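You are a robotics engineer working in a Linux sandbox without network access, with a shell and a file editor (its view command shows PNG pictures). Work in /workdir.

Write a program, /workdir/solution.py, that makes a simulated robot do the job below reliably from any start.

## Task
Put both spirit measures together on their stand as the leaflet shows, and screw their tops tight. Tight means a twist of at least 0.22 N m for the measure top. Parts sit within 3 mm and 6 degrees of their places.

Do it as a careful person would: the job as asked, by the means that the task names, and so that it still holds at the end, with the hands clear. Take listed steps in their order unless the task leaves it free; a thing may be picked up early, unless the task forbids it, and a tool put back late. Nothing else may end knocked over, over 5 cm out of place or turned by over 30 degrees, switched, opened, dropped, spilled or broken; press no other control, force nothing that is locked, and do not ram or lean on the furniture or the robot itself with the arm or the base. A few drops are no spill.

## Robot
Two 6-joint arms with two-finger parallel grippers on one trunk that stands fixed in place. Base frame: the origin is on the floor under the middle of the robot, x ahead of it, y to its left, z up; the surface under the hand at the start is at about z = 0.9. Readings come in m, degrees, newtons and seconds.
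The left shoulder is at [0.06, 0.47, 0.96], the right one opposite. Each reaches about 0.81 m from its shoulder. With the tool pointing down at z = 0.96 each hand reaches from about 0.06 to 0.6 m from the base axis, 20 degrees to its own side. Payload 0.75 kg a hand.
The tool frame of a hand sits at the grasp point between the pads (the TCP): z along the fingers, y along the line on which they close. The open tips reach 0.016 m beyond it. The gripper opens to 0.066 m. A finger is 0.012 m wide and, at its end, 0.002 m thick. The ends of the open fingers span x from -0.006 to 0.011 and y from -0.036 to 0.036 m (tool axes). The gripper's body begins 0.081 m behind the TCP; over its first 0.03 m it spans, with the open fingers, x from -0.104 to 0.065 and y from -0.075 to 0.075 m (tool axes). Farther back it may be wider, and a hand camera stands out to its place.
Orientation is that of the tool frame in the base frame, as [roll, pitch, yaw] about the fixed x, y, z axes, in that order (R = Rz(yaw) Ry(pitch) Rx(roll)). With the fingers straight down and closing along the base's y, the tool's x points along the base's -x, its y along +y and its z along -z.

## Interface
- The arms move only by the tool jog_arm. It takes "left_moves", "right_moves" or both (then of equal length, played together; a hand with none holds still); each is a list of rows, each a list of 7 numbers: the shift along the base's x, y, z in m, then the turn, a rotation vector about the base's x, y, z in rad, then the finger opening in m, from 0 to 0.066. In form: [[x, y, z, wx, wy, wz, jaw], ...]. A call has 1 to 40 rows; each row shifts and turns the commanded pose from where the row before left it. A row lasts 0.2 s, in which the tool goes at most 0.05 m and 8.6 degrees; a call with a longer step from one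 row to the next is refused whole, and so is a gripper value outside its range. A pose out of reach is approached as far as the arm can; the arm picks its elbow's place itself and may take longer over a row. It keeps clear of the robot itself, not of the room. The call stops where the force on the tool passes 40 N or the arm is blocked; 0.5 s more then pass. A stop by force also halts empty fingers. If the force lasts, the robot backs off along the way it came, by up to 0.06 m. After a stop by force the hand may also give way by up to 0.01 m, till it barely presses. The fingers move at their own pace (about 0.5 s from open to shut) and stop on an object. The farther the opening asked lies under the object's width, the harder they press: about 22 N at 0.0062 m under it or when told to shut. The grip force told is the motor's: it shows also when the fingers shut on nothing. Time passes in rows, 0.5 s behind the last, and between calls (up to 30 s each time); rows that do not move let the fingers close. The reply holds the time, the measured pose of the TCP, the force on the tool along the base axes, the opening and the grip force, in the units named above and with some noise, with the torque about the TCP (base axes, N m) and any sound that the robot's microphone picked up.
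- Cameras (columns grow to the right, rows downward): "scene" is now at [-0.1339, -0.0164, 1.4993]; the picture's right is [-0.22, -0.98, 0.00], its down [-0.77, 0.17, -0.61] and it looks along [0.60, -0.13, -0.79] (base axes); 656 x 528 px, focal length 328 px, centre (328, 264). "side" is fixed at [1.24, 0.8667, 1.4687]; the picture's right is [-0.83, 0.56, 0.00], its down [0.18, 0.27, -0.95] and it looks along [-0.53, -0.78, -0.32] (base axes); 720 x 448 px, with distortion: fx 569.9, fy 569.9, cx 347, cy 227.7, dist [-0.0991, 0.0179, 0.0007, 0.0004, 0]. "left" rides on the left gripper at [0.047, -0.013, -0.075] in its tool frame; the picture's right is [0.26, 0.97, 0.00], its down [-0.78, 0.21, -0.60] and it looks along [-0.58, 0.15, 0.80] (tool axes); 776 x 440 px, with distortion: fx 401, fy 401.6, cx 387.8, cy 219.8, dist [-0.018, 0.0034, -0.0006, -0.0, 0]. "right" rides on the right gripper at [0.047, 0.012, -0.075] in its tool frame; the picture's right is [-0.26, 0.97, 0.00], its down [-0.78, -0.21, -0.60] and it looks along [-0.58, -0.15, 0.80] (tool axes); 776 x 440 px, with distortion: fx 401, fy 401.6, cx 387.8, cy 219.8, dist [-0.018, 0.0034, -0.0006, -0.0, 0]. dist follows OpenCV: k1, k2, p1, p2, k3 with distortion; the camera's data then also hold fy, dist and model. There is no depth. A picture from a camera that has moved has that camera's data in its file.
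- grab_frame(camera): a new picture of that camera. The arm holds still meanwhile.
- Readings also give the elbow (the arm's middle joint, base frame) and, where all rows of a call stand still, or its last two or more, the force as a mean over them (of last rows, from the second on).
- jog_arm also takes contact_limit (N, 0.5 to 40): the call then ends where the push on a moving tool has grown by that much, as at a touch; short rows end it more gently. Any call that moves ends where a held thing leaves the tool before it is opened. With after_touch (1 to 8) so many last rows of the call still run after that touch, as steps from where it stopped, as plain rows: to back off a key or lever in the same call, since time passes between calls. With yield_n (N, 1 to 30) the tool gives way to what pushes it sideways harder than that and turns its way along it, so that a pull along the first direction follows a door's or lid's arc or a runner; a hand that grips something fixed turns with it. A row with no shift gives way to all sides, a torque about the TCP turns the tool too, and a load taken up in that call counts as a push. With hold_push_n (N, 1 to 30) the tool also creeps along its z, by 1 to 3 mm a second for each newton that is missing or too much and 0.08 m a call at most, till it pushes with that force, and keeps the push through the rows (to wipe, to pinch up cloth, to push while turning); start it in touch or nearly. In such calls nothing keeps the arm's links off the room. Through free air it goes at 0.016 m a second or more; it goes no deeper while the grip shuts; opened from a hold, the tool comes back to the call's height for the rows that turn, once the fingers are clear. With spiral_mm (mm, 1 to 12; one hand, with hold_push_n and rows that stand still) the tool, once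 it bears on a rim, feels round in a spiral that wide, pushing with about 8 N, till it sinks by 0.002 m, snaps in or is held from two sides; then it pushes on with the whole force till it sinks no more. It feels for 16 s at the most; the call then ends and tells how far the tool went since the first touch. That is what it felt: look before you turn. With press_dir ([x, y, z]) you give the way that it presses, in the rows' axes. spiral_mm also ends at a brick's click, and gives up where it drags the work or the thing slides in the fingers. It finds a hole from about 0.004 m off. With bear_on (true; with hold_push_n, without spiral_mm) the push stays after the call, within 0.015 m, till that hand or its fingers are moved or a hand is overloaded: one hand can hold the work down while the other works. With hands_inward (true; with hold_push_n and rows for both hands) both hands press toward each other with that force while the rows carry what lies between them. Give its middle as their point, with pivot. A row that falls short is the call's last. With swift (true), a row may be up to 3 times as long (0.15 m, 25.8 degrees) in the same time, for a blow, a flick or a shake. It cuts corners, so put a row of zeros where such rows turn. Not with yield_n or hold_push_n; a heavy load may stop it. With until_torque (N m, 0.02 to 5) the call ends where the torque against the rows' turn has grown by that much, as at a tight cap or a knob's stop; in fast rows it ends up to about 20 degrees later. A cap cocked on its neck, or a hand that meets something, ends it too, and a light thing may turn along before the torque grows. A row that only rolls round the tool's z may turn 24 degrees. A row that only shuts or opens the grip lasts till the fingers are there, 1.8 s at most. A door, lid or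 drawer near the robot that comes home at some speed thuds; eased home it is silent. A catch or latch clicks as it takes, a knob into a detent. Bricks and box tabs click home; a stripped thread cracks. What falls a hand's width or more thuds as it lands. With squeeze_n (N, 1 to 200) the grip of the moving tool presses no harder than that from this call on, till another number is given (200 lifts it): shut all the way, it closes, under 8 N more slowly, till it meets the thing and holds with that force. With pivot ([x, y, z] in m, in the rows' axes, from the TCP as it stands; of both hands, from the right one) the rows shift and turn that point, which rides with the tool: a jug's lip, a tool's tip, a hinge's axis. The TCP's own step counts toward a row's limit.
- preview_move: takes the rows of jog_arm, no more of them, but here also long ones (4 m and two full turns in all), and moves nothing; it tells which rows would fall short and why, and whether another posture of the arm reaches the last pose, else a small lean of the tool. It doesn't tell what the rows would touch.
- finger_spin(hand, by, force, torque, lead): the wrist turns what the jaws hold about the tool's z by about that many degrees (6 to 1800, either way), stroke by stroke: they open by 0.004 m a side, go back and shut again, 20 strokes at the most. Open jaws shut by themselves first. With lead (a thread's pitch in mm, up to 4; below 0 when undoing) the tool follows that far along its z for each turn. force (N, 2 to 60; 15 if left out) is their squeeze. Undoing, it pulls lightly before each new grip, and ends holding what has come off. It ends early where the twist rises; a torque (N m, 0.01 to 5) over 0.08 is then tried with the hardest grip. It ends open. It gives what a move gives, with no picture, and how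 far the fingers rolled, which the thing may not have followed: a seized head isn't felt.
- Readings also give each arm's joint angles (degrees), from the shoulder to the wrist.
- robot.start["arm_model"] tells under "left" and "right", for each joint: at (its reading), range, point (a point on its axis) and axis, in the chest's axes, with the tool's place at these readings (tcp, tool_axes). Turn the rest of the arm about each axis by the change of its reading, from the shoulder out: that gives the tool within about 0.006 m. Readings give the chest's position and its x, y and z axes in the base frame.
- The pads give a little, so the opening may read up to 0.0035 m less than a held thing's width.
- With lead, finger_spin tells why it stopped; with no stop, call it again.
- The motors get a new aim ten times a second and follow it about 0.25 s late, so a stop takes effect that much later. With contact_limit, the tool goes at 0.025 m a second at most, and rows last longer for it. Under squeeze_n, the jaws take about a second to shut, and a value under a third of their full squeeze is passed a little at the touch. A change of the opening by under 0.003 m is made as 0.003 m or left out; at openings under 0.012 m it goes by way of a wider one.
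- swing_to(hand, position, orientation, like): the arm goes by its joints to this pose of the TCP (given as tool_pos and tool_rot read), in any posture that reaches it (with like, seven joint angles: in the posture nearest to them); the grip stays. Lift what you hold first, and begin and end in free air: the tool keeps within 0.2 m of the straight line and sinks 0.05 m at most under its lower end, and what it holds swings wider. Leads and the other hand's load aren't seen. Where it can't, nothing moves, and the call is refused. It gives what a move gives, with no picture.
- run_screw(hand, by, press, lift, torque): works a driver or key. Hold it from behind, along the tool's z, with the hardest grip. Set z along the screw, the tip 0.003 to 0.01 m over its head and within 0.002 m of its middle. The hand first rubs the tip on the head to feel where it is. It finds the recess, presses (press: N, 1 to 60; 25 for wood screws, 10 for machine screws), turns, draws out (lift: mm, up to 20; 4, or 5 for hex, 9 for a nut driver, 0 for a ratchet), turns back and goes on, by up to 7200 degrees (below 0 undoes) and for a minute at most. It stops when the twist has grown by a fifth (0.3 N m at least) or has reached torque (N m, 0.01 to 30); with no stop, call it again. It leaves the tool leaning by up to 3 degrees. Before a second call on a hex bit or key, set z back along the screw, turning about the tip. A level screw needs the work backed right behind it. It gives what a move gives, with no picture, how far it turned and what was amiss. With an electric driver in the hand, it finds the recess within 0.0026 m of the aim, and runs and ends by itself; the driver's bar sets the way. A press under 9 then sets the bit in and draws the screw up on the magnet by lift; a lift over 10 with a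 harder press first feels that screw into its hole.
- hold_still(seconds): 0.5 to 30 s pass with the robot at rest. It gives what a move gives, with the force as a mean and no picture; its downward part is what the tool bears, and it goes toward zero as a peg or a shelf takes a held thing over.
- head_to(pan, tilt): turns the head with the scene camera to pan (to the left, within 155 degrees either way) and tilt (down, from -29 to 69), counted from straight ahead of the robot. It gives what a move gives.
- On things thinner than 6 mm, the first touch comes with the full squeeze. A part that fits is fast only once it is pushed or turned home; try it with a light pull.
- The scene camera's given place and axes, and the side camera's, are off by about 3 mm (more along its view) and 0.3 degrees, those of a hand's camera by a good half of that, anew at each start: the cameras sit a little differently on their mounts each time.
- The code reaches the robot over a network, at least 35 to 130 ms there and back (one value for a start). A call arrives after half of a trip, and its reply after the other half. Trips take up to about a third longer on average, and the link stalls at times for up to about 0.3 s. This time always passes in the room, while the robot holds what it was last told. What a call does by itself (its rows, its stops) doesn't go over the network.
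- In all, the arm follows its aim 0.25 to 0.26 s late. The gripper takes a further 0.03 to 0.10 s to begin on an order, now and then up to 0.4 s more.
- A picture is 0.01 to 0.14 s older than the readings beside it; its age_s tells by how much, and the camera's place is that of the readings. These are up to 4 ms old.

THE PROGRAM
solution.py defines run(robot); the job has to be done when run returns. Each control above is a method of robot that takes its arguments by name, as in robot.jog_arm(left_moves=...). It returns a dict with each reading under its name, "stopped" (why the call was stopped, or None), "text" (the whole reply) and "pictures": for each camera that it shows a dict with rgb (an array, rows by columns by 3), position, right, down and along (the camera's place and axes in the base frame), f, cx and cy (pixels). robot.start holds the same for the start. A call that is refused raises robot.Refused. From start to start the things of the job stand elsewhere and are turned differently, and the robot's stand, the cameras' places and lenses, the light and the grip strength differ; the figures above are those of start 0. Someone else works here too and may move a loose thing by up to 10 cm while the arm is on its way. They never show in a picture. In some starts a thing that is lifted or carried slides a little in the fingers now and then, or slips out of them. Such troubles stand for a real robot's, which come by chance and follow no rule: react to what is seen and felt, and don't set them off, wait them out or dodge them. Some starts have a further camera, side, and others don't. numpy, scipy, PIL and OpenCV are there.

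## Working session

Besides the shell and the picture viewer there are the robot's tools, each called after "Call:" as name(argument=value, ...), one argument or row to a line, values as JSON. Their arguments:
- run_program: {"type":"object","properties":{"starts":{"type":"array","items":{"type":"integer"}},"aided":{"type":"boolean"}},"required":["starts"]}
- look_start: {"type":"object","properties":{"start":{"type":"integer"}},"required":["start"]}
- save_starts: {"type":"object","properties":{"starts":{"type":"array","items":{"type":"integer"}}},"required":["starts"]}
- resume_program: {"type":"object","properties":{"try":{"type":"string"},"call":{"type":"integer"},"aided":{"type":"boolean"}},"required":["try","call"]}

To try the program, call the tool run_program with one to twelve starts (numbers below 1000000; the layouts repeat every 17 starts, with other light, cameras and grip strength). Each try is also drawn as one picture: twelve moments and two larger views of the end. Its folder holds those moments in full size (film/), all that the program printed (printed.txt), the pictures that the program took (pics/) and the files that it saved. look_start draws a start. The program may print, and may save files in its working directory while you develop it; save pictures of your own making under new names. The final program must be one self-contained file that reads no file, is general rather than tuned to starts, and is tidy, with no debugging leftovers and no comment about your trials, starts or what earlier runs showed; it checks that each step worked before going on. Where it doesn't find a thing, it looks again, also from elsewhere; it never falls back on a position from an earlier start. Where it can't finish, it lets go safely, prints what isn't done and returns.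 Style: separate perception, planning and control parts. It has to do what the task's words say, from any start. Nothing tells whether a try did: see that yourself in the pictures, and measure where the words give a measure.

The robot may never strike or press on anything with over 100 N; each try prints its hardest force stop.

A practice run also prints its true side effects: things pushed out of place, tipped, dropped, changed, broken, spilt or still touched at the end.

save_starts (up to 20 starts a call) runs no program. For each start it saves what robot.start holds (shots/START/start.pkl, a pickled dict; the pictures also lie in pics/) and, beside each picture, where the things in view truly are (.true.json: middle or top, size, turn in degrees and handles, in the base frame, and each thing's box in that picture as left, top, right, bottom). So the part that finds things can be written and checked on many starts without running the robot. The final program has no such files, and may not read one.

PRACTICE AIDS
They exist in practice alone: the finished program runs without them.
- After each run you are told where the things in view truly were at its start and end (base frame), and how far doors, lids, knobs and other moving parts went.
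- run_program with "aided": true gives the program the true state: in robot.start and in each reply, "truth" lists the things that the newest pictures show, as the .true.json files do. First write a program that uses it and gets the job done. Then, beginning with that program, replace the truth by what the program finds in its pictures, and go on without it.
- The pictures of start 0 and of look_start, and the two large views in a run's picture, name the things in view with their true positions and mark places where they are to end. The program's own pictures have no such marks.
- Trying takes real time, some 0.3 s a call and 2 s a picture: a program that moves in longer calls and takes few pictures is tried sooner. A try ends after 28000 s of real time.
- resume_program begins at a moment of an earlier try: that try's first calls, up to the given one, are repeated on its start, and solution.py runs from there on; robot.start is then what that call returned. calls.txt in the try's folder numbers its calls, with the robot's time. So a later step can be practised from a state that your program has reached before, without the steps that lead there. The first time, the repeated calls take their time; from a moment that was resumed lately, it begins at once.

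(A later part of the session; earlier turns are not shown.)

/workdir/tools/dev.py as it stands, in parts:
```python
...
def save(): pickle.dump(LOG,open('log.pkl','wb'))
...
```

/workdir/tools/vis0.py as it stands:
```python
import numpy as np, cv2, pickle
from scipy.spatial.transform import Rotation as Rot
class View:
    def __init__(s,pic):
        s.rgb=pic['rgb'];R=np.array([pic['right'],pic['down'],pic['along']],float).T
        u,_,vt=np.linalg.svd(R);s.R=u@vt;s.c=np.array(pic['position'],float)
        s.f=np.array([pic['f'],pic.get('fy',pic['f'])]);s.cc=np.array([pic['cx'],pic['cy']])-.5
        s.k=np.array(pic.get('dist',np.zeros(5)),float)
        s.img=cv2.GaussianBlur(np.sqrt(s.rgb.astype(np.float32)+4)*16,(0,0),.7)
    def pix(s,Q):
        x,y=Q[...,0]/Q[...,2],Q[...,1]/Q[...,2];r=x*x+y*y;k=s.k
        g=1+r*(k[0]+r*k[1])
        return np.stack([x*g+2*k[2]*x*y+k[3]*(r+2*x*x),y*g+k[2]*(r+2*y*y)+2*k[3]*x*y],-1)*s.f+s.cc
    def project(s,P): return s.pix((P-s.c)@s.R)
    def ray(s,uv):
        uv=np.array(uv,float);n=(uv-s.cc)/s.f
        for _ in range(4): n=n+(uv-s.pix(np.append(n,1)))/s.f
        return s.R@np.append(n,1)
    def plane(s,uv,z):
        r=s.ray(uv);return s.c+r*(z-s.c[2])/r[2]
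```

View /workdir/view/a.png

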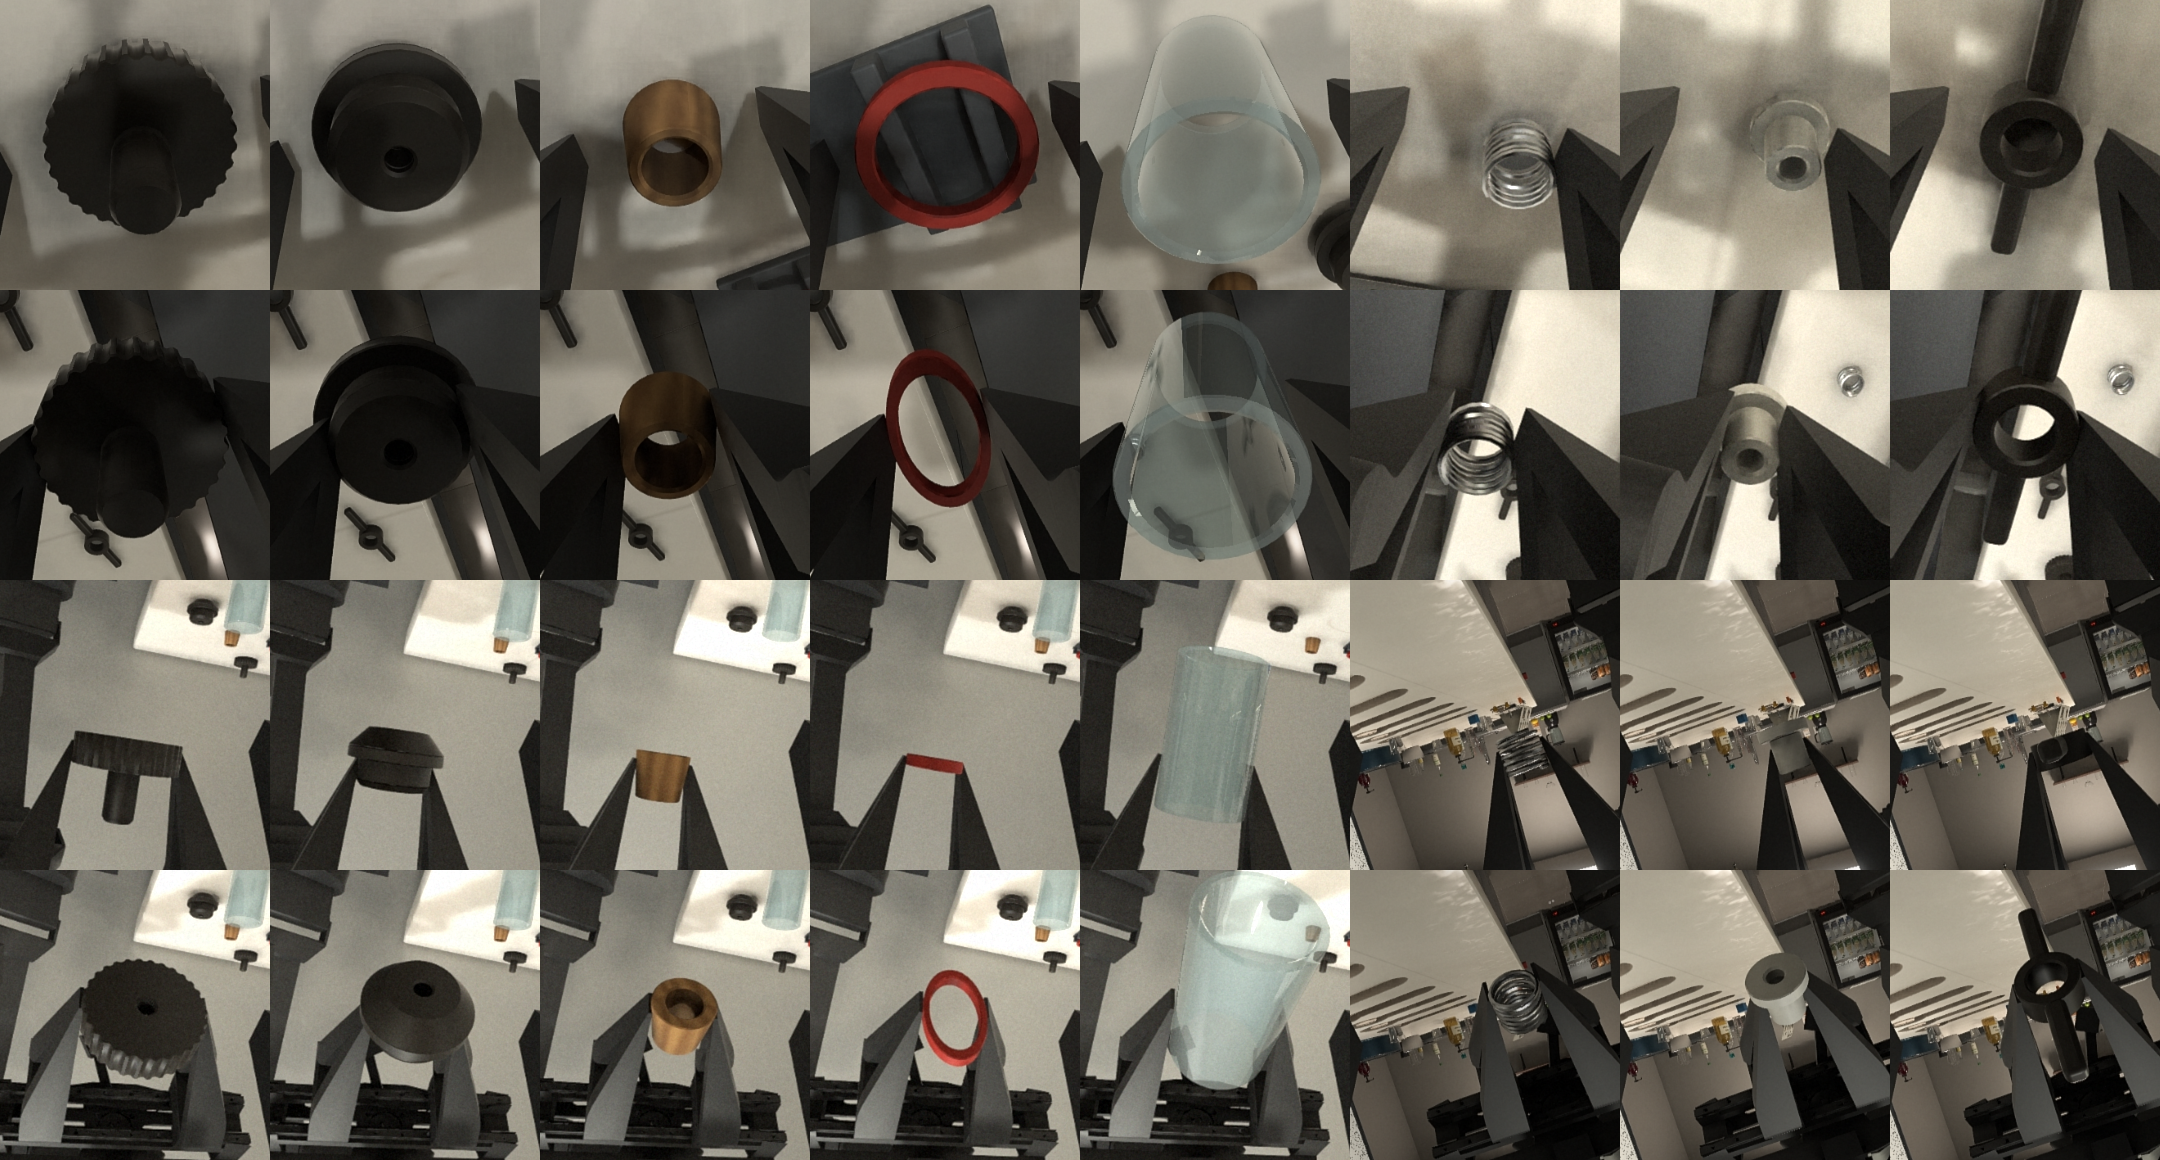

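```bash
cd /workdir; cat >> tools/vis0.py <<'E'

def inside(poly,r,z):
    res=np.zeros(r.shape,bool)
    for (r0,z0),(r1,z1) in zip(poly,np.roll(poly,-1,0)):
        if z0!=z1: res^=((z0>z)!=(z1>z))&(r<r0+(z-z0)*(r1-r0)/(z1-z0))
    return res
def lathe_samples(poly,eye,n=48,clear=False):
    """returns (i,j,t,angle,kind): point = lerp(vertex i, vertex j, t) at angle"""
    S=[];a=np.linspace(0,2*np.pi,n,endpoint=False)
    for i,(r,z) in enumerate(poly):
        if r>0: S+=[(i,i,0,b,0) for b in a]
        j=(i+1)%len(poly);r1,z1=poly[j]
        if z1-z>1e-3 and r>0:
            sl=(r1-r)/(z1-z);d=np.hypot(*eye[:2]);c=(r+sl*(eye[2]-z))/d
            if abs(c)<1:
                m=max(2,int((z1-z)/.0015))
                for sg in (1,-1): S+=[(i,j,(k+.5)/m,np.arctan2(eye[1],eye[0])+sg*np.arccos(c),1) for k in range(m)]
    S=np.array(S);P,T=lathe_points(poly,S)
    d=eye-P;d/=np.linalg.norm(d,axis=1)[:,None]
    Q=P[:,None]+d[:,None]*np.arange(.0012,.06,.0007)[None,:,None]
    hid=(inside(poly,np.hypot(Q[...,0],Q[...,1])+1e-5,Q[...,2])).any(1)
    return S[~hid]
def lathe_points(poly,S):
    i,j=S[:,0].astype(int),S[:,1].astype(int);p=poly[i]+(poly[j]-poly[i])*S[:,2:3];c,s=np.cos(S[:,3]),np.sin(S[:,3]);d=poly[j]-poly[i]
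    T=np.where(S[:,4:5]>0,np.c_[d[:,0]*c,d[:,0]*s,d[:,1]],np.c_[-s,c,0*c])
    return np.c_[p[:,0]*c,p[:,0]*s,p[:,1]],T/np.linalg.norm(T,axis=1)[:,None]
def normals(v,P,T):
    u=v.project(P);t=v.project(P+1e-4*T)-u;t/=np.linalg.norm(t,axis=1)[:,None]+1e-12
    return u,np.c_[-t[:,1],t[:,0]],t
def search(v,u,n,t,L,floor=2.5):
    o=np.arange(-L-1,L+1.01,.5);g=0
    for k in (-1,0,1):
        m=((u+k*t)[:,None]+o[None,:,None]*n[:,None]).astype(np.float32)
        g=g+cv2.remap(v.img,m[...,0],m[...,1],cv2.INTER_LINEAR,borderMode=cv2.BORDER_REPLICATE)/3
    e=np.sqrt(((g[:,2:]-g[:,:-2])**2).mean(-1));o=o[1:-1]
    pk=(e[:,1:-1]>=e[:,2:])&(e[:,1:-1]>=e[:,:-2])&(e[:,1:-1]>floor)
    sc=pk*np.sqrt(np.minimum(e[:,1:-1],20))*np.exp(-.5*(o[1:-1]/(.6*L))**2);k=sc.argmax(1)+1;r=np.arange(len(u))
    a,b,c=e[r,k-1],e[r,k],e[r,k+1]
    return o[k]+.25*(a-c)/np.minimum(a-2*b+c,-1e-6),np.where(sc.max(1)>0,np.minimum(b/10,1),0)
E
cat > tools/dims.py <<'E'
import sys; sys.path.insert(0,'/workdir/tools')
from vis0 import *
from scipy.optimize import least_squares
from PIL import Image
np.set_printoptions(precision=2,suppress=True,linewidth=200)
M={
'body':(dict(h=3.5,rb=12,rf=20.5,z1=8,z2=14,rs=16.5,z3=23,rt=15),lambda h,rb,rf,z1,z2,rs,z3,rt:[(h,0),(rb,0),(rf,z1),(rf,z2),(rs,z2),(rs,z3),(rt,26),(h,26)]),
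'top':(dict(h=3.2,r=21.5,z1=14,rs=7,z2=34.5,rt=5.8),lambda h,r,z1,rs,z2,rt:[(h,0),(r,0),(r,z1),(rs,z1),(rs,z2),(rt,36),(0,36),(0,10),(h,10)]),
'cork':(dict(h=7.3,rb=12,rt=10),lambda h,rb,rt:[(h,0),(rb,0),(rt,21),(h,21)]),
'ring':(dict(h=17,r=21),lambda h,r:[(h,0),(r,0),(r,5),(h,5)]),
'tall':(dict(h=17,r=20),lambda h,r:[(h,0),(r,0),(r,68),(h,68)]),
'short':(dict(h=17,r=20),lambda h,r:[(h,0),(r,0),(r,42),(h,42)]),
'plunger':(dict(h=3.5,r=10.5,z1=4,rs=6.8),lambda h,r,z1,rs:[(h,0),(r,0),(r,z1),(rs,z1),(rs,20),(h,20)]),
'spring':(dict(h=7,r=9),lambda h,r:[(h,0),(r,0),(r,18),(h,18)]),
'bar':(dict(h=7,r=12),lambda h,r:[(h,0),(r,0),(r,12),(h,12)]),
}
POS={'top':(.321,-.196,.9),'body':(.299,-.445,.9),'tall':(.318,-.314,.9),'cork':(.373,-.537,.9),'ring':(.446,-.445,.913),'spring':(.292,.034,.9),'plunger':(.375,.136,.9),'short':(.373,.24,.9),'bar':(.295,.147,.9)}
L7=pickle.load(open('runs/007_start0/log.pkl','rb'));L11=pickle.load(open('runs/011_start0/log.pkl','rb'))
def fitpose(v,poly,x,Ls):
    for L in Ls:
        R=Rot.from_rotvec(x[3:]).as_matrix();S=lathe_samples(poly,(v.c-x[:3])@R);P,T=lathe_points(poly,S)
        u,n,t=normals(v,P@R.T+x[:3],T@R.T);d,w=search(v,u,n,t,L);x0=x.copy()
        f=lambda x:np.r_[w*(((v.project(Rot.from_rotvec(x[3:]).apply(P)+x[:3])-u)*n).sum(1)-d),(x[3:]-x0[3:])*30]
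        x=least_squares(f,x,loss='cauchy',f_scale=L/4,x_scale=[.001]*3+[.02]*3).x
    return x
def coarse(v,poly,x):
    R=Rot.from_rotvec(x[3:]).as_matrix();S=lathe_samples(poly,(v.c-x[:3])@R);P,T=lathe_points(poly,S)
    u,n,t=normals(v,P@R.T+x[:3],T@R.T)
    im=cv2.GaussianBlur(v.img,(0,0),1.5);gx=cv2.Sobel(im,-1,1,0)/8;gy=cv2.Sobel(im,-1,0,1)/8
    best=(0,)
    for s in (.9,.95,1,1.05,1.1):
      us=(u-u.mean(0))*s+u.mean(0)
      for dx in range(-60,61,2):
        dy=np.arange(-50,51,2);X=np.clip(np.round(us[:,0]+dx).astype(int),0,775)[None];Y=np.clip(np.round(us[None,:,1]+dy[:,None]).astype(int),0,439)
        e=np.minimum(np.abs(gx[Y,X]*n[:,0:1]+gy[Y,X]*n[:,1:2]).max(-1),5)-.5*np.minimum(np.abs(gx[Y,X]*t[:,0:1]+gy[Y,X]*t[:,1:2]).max(-1),5);e=e.mean(1)
        if e.max()>best[0]: best=(e.max(),dx,dy[e.argmax()],s)
    c=(P@R.T).mean(0)+x[:3];r=v.ray(v.project(c)+best[1:3]);x=x.copy();x[:3]+=v.c+r*((c-v.c)@v.R[:,2])/best[3]-c
    return x
tiles=[]
for name in sys.argv[1:]:
    par,fn=M[name];th=np.array(list(par.values()),float);poly=lambda th:np.array(fn(*th))/1000
    V=[];X=[]
    for l in L7:
        if l['tag']==name and name!='bar': V.append(View(l['pic']));X.append(np.r_[POS[name],0,0,0.])
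    for l in L11:
        if l['tag']==name+' open': V.append(View(l['pic']));X.append(np.r_[POS[name],0,0,0.])
        if l['tag']==name+' shut': h=l['hand'];p0=np.array(l['reading'][h+'_tool_pos']);R0=Rot.from_matrix(l['cmd'][1]);off=R0.inv().apply([0,0,POS[name][2]-p0[2]]);s=1 if h=='right' else -1
        if l['tag'] in (name+' side',name+' under') and name!='ring':
            Z=lambda a:Rot.from_euler('z',a,degrees=True)
            D=Rot.from_euler('xyz',[180,0,180],degrees=True)
            p,R=((.2,-.06*s,1.128),Z(90*s)*D) if 'side' in l['tag'] else ((.2,-.05*s,1.112),Z(90*s)*Rot.from_euler('y',-55,degrees=True)*D)
            V.append(View(l['pic']));X.append(np.r_[R.apply(off)+p,(R*R0.inv()).as_rotvec()])
    X=[fitpose(v,poly(th),coarse(v,poly(th),x),[6,4,3]) for v,x in zip(V,X)]
    for L in (4,3,3,2,2):
        C=[]
        for v,x in zip(V,X):
            R=Rot.from_rotvec(x[3:]).as_matrix();S=lathe_samples(poly(th),(v.c-x[:3])@R);P,T=lathe_points(poly(th),S)
            u,n,t=normals(v,P@R.T+x[:3],T@R.T);C.append((S,u,n)+search(v,u,n,t,L))
        z0=np.r_[th,np.ravel(X)]
        def f(z):
            o=[(z[:len(th)]-z0[:len(th)])*.5]
            for v,x,x0,(S,u,n,d,w) in zip(V,z[len(th):].reshape(-1,6),X,C):
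                P,_=lathe_points(poly(z[:len(th)]),S);o+=[w*(((v.project(Rot.from_rotvec(x[3:]).apply(P)+x[:3])-u)*n).sum(1)-d),(x[3:]-x0[3:])*10]
            return np.concatenate(o)
        z=least_squares(f,z0,loss='cauchy',f_scale=L/5,x_scale=[1]*len(th)+([.001]*3+[.02]*3)*len(X),max_nfev=15).x;th=z[:len(th)];X=list(z[len(th):].reshape(-1,6))
    print(name,{k:round(float(t),2) for k,t in zip(par,th)})
    row=[]
    for v,x in zip(V,X):
        if np.linalg.norm(x[:3]-POS[name])<.03: print('   ',(x[:3]-POS[name])*1000,np.degrees(x[3:5]))
        R=Rot.from_rotvec(x[3:]).as_matrix();P,T=lathe_points(poly(th),lathe_samples(poly(th),(v.c-x[:3])@R));u=v.project(P@R.T+x[:3])
        c=(u.max(0)+u.min(0))/2;k=300/(np.ptp(u,axis=0).max()*1.15);A=np.array([[k,0,150-k*c[0]],[0,k,150-k*c[1]]])
        im=cv2.warpAffine((np.sqrt(v.rgb/255)*255).astype(np.uint8),A,(300,300),flags=cv2.INTER_CUBIC)
        for p in (u-c)*k+150: cv2.circle(im,tuple(int(round(a)) for a in p),1,(0,255,0),-1)
        row.append(im)
    tiles.append(np.hstack(row+[np.zeros((300,300,3),np.uint8)]*(6-len(row))))
Image.fromarray(np.vstack(tiles)).save('view/a.png')
E
python3 tools/dims.py body top cork plunger tall
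```

```text
body {'h': 3.47, 'rb': 13.89, 'rf': 21.81, 'z1': 8.73, 'z2': 14.1, 'rs': 16.89, 'z3': 23.19, 'rt': 16.66}
    [ 2.57 -6.58 -1.91] [-2.29 -0.7 ]
    [ 2.75 -6.01 -1.58] [-3.38 -0.52]
    [ 1.95 -5.88 -2.4 ] [-1.09 -0.24]
    [ 1.9  -4.87 -1.28] [-2.03 -0.54]
top {'h': 2.99, 'r': 22.41, 'z1': 12.82, 'rs': 6.87, 'z2': 34.22, 'rt': 5.71}
    [ 2.82 -2.84  2.56] [-1.4  -1.62]
    [ 1.06 -0.6   3.68] [-2.19 -1.32]
    [ 3.15 -4.26 -1.83] [-1.55 -1.12]
    [ 1.23 -1.81  1.55] [-1.44 -2.01]
cork {'h': 7.62, 'rb': 13.12, 'rt': 10.71}
    [ 1.79 -5.69 -4.9 ] [-2.29 -0.74]
    [ 1.87 -3.97 -4.46] [-3.28 -0.84]
    [ 0.8  -5.51 -5.23] [-1.06 -0.22]
    [ 1.74 -3.78 -2.93] [-2.17 -1.11]
plunger {'h': 3.54, 'r': 11.47, 'z1': 4.13, 'rs': 7.46}
    [ 0.18  3.6  -6.86] [-0.77  2.88]
    [  4.95   9.51 -10.16] [-0.41  2.74]
    [-0.17  2.12 -4.79] [-0.55  2.56]
    [ 5.68 13.55 -7.36] [-0.22  0.6 ]
tall {'h': 16.72, 'r': 20.01}
    [ 4.51 -5.75  1.94] [-1.99 -2.26]
    [ 9.83 -7.42 -1.86] [-2.71 -1.71]
    [ 3.34 -4.83  1.56] [-0.68 -0.88]
    [ 2.97 -4.2   1.47] [-1.97 -1.72]
```

View /workdir/view/a.png

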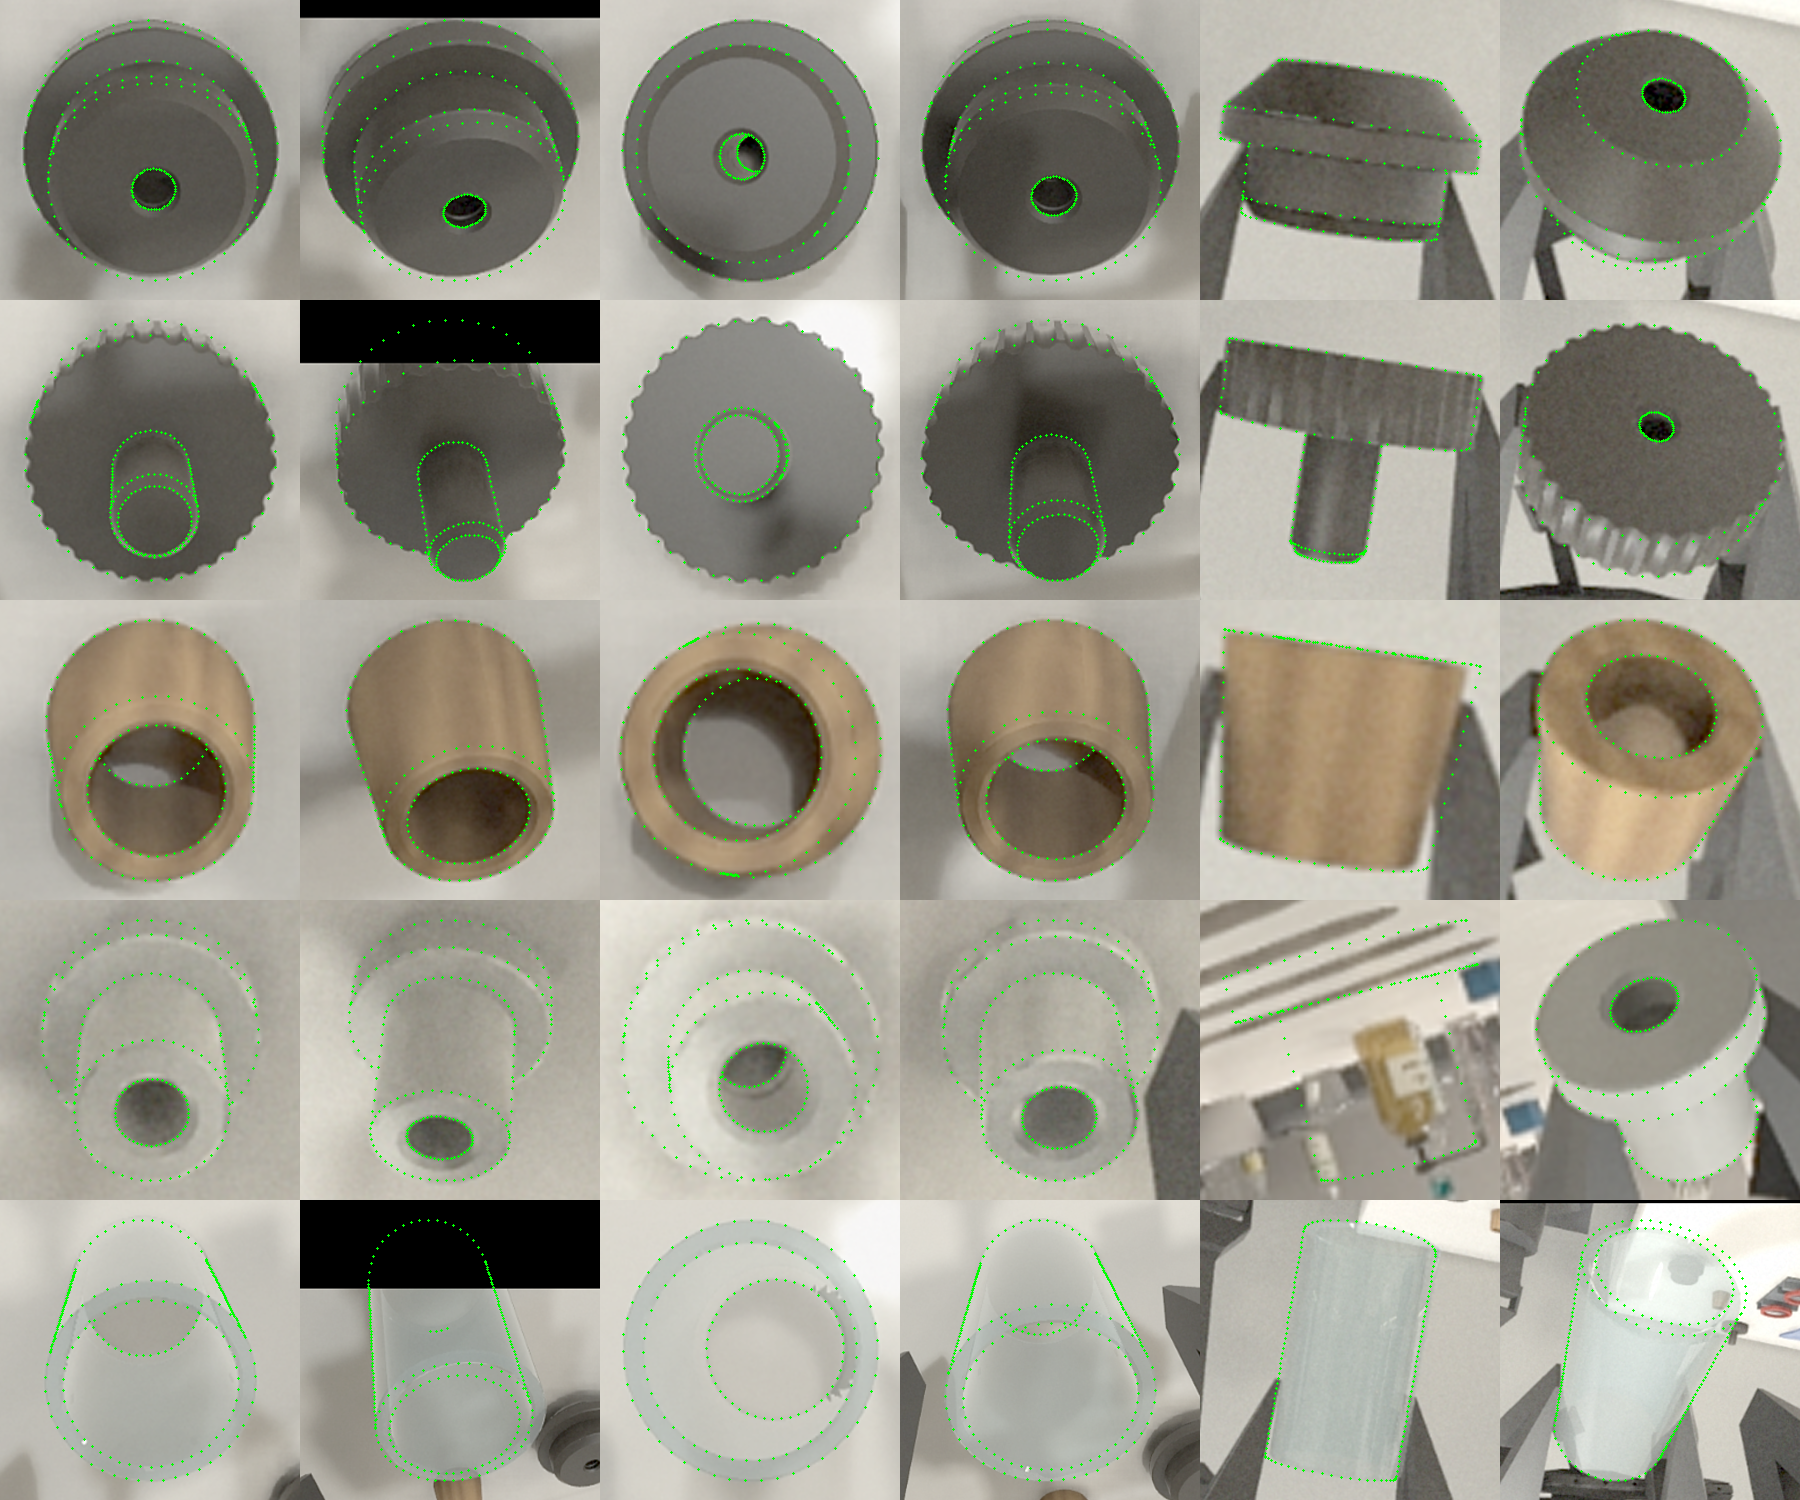

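```bash
cd /workdir; cat > tools/fing.py <<'E'
import sys; sys.path.insert(0,'/workdir/tools')
from vis0 import *
from PIL import Image
np.set_printoptions(precision=1,suppress=True,linewidth=200)
def toolview(pic,r,h):
    v=View(pic);R=Rot.from_euler('xyz',r[h+'_tool_rot'],degrees=True).as_matrix();v.c=R.T@(v.c-r[h+'_tool_pos']);v.R=R.T@v.R;return v
tiles=[]
L11=pickle.load(open('runs/011_start0/log.pkl','rb'))
S=[(d['pictures'][h],d,h) for d,h in [(pickle.load(open(f'shots/{s}/start.pkl','rb')),h) for s,h in ((0,'right'),(0,'left'),(7,'right'))]]
l=[l for l in L11 if l['tag']=='cork shut'][0];S.append((l['pic'],l['reading'],'right'))
for pic,r,h in S:
    v=toolview(pic,r,h);row=[]
    for sg in (-1,1):
        x,z=np.meshgrid(np.arange(-.03,.03,.00025),np.arange(-.07,.025,.00025))
        u=v.project(np.stack([x,0*x+sg*r[h+'_finger_gap']/2,z],-1)).astype(np.float32)
        im=cv2.remap((np.sqrt(v.rgb/255)*255).astype(np.uint8),u[...,0],u[...,1],cv2.INTER_LINEAR)
        im[0::40,::4]=(0,255,0);im[::4,0::40]=(0,255,0);im[280,::2]=(255,0,0);im[::2,120]=(255,0,0);row.append(im)
    tiles.append(np.hstack(row))
Image.fromarray(np.vstack([np.hstack(tiles[:2]),np.hstack(tiles[2:])])).resize((1440,1140),Image.LANCZOS).save('view/a.png')
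E
python3 tools/fing.py
```

```text
(no output)
```

View /workdir/view/a.png

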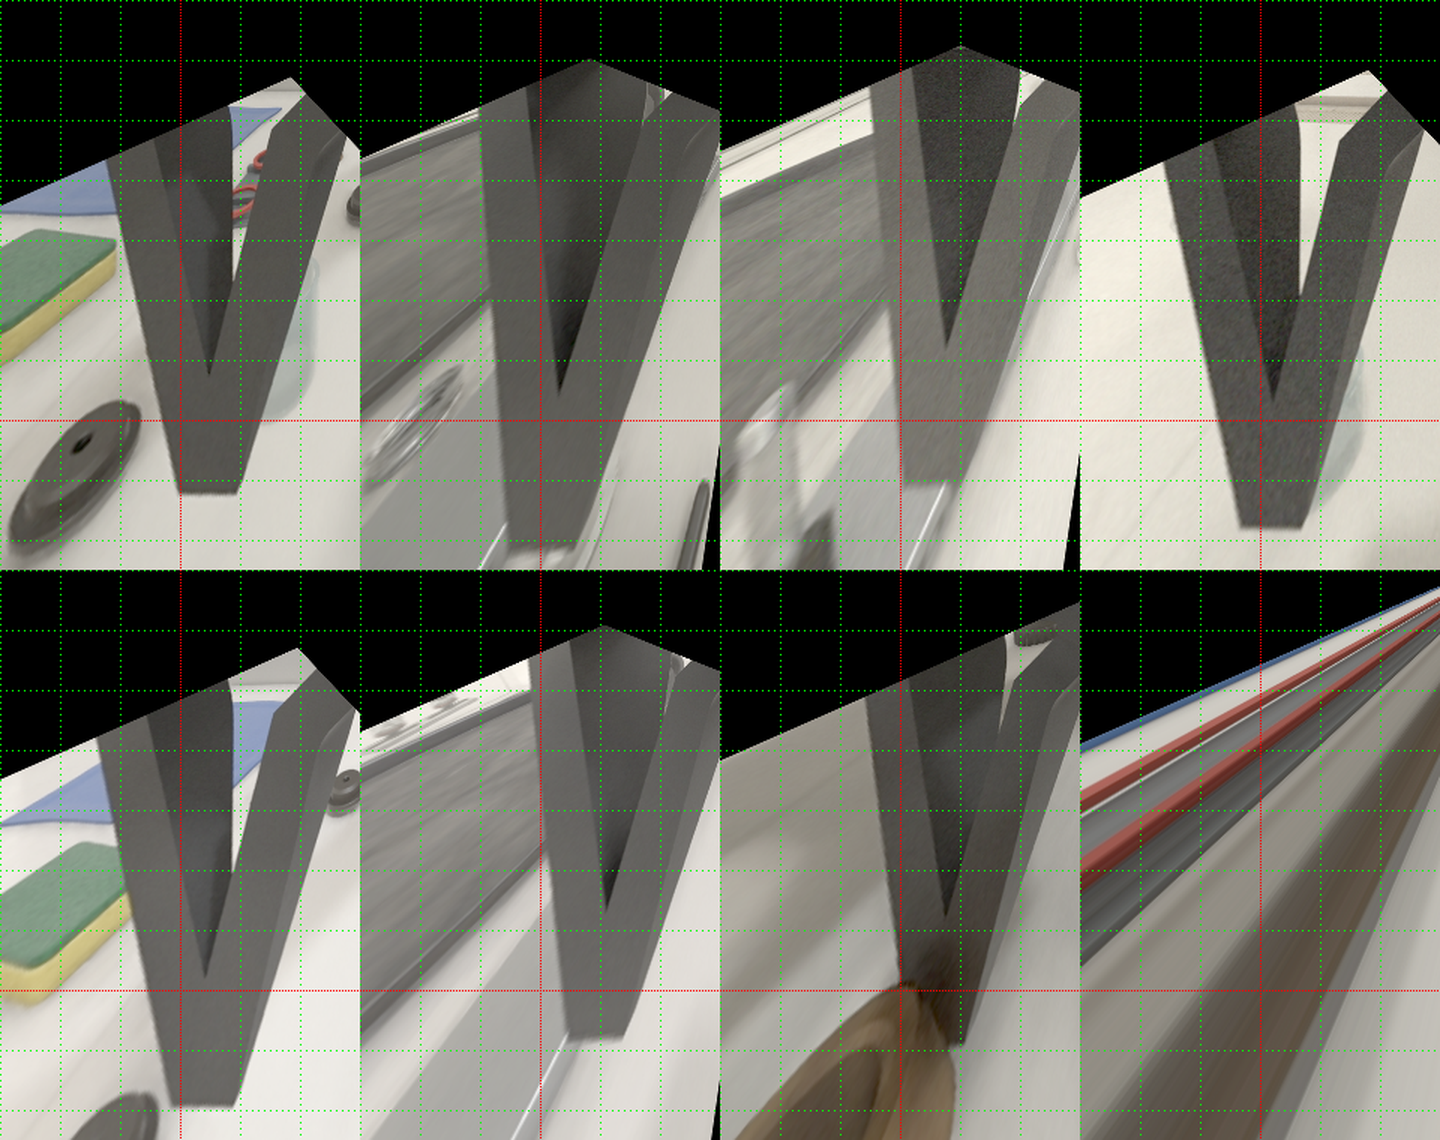

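```bash
cd /workdir; cat > tools/fing2.py <<'E'
import sys; sys.path.insert(0,'/workdir/tools')
from vis0 import *
from scipy.optimize import least_squares
from PIL import Image
np.set_printoptions(precision=2,suppress=True,linewidth=200)
def toolview(pic,r,h):
    v=View(pic);R=Rot.from_euler('xyz',r[h+'_tool_rot'],degrees=True).as_matrix();v.c=R.T@(v.c-r[h+'_tool_pos']);v.R=R.T@v.R;return v
V=[]
for s in range(17):
    d=pickle.load(open(f'shots/{s}/start.pkl','rb'))
    for h in ('left','right'): V.append((toolview(d['pictures'][h],d,h),d[h+'_finger_gap'],len(V),h))
n=len(V)
for l in pickle.load(open('runs/011_start0/log.pkl','rb')):
    if l['tag'].endswith('open'): V.append((toolview(l['pic'],l['reading'],l['hand']),l['reading'][l['hand']+'_finger_gap'],int(l['hand']=='right'),l['hand']))
th=np.array([-3,7.5,16,.21,.29,.25,1.5,0,0,0])
def model(th,g):
    x0,x1,zt,a,b,c,t,g0,g1,ysh=th;P=[];T=[]
    for s in (-1,1):
        d=np.linspace(1,42,16);k=np.linspace(.12,.88,8)
        y=lambda e:s*(g*500+g0+e)
        P+=[np.c_[x0-a*d,y(g1*d),zt-d],np.c_[x0+(x1-x0)*k,y(0*k),zt+0*k],np.c_[x1+b*d,y(t+c*d),zt-d]]
        T+=[np.tile([-a,0,-1],(16,1)),np.tile([1,0,0],(8,1)),np.tile([b,s*c,-1],(16,1))]
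    return np.vstack(P)/1000,np.vstack(T)
off=np.zeros((n,3))
for it,L in enumerate((16,12,8,5,3,2)):
    C=[]
    for v,g,i,h in V:
        P,T=model(th,g);u,nn,t=normals(v,P-off[i]/1000,T);d,w=search(v,u,nn,t,L,4);w*=(u[:,0]>3)&(u[:,0]<772)&(u[:,1]<436);C.append((u,nn,d,w))
    def f(z):
        o=[z[10:]*.1,(z[:10]-th)*[.1,.1,.1,3,3,3,.1,.1,3,1]*(1 if it>1 else 100),z[10:].reshape(-1,3).mean(0)*3]
        for (v,g,i,h),(u,nn,d,w) in zip(V,C): o.append(w*(((v.project(model(z[:10],g)[0]-z[10+3*i:13+3*i]/1000)-u)*nn).sum(1)-d))
        return np.concatenate(o)
    r=least_squares(f,np.r_[th,off.ravel()],loss='cauchy',f_scale=L/5,max_nfev=8);th=r.x[:10];off=r.x[10:].reshape(-1,3);print(L,th,np.median(np.abs(r.fun)))
print(np.c_[off[0::2],off[1::2]],off.std(0))
print(np.array([v.c*1000+off[i] for v,g,i,h in V[:n]]).reshape(17,6).std(0))
T_=[]
for v,g,i,h in V[4:6]+V[-6:-2]:
    im=(np.sqrt(v.rgb/255)*255).astype(np.uint8)
    for p in v.project(model(th,g)[0]-off[i]/1000): cv2.circle(im,tuple(int(round(a)) for a in p),1,(0,255,0),-1)
    T_.append(im)
Image.fromarray(np.vstack([np.hstack(T_[i:i+2]) for i in (0,2,4)])).save('view/a.png')
E
time python3 tools/fing2.py
```

```text
16 [-2.47  7.61 17.1   0.33  0.2   0.48  2.1   0.23  0.09 -0.  ] 0.7327621253768282
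12 [-2.36  7.58 16.92  0.35  0.2   0.46  2.13  0.2   0.09 -0.  ] 0.3349161507021692
8 [-1.78  7.76 16.02  0.36  0.21  0.41  3.04 -0.11  0.1  -0.  ] 0.22943948420757154
5 [-1.75  7.79 16.02  0.36  0.21  0.41  2.96 -0.12  0.1  -0.  ] 0.22192218711729064
3 [-1.71  7.85 15.95  0.35  0.21  0.41  2.84 -0.14  0.1  -0.  ] 0.20318395243017262
2 [-1.66  7.91 15.87  0.35  0.21  0.42  2.73 -0.17  0.1  -0.  ] 0.1806679322604616
[[ 0.04  1.1   0.46 -0.05  1.25  1.41]
 [ 1.53 -0.85 -0.58 -0.76 -0.37 -1.96]
 [ 0.22  0.11  0.17 -0.32 -1.41 -2.36]
 [ 2.05 -0.35  0.04 -0.07 -0.84 -0.38]
 [ 2.84  2.76 -1.93  0.23 -1.67  0.86]
 [ 0.94  2.23 -0.87  2.22 -1.   -2.94]
 [ 0.84 -0.83  1.34  0.91  0.19 -2.83]
 [-2.27  2.01  4.19 -2.45 -1.89  0.57]
 [-1.81 -1.49  3.01 -2.72  0.81  0.82]
 [-1.    0.39  1.65 -1.35 -0.69 -0.14]
 [ 1.78 -2.59 -2.94  2.   -2.   -2.19]
 [-0.11 -0.58 -0.13  0.07 -1.18  0.38]
 [-3.01 -1.18  2.59  0.1  -1.37 -0.03]
 [ 3.49 -0.21  0.1   0.59  0.33  0.73]
 [-1.33 -1.47  0.74  0.47 -0.04 -0.77]
 [-3.31 -0.26  2.65  0.91  1.55 -2.26]
 [-0.89  1.68  1.95  0.16 -0.77 -1.35]] [1.63 1.29 1.77]
[1.76 1.16 1.87 1.45 0.98 1.43]
real	0m25.685s
user	0m29.361s
sys	0m0.296s
```

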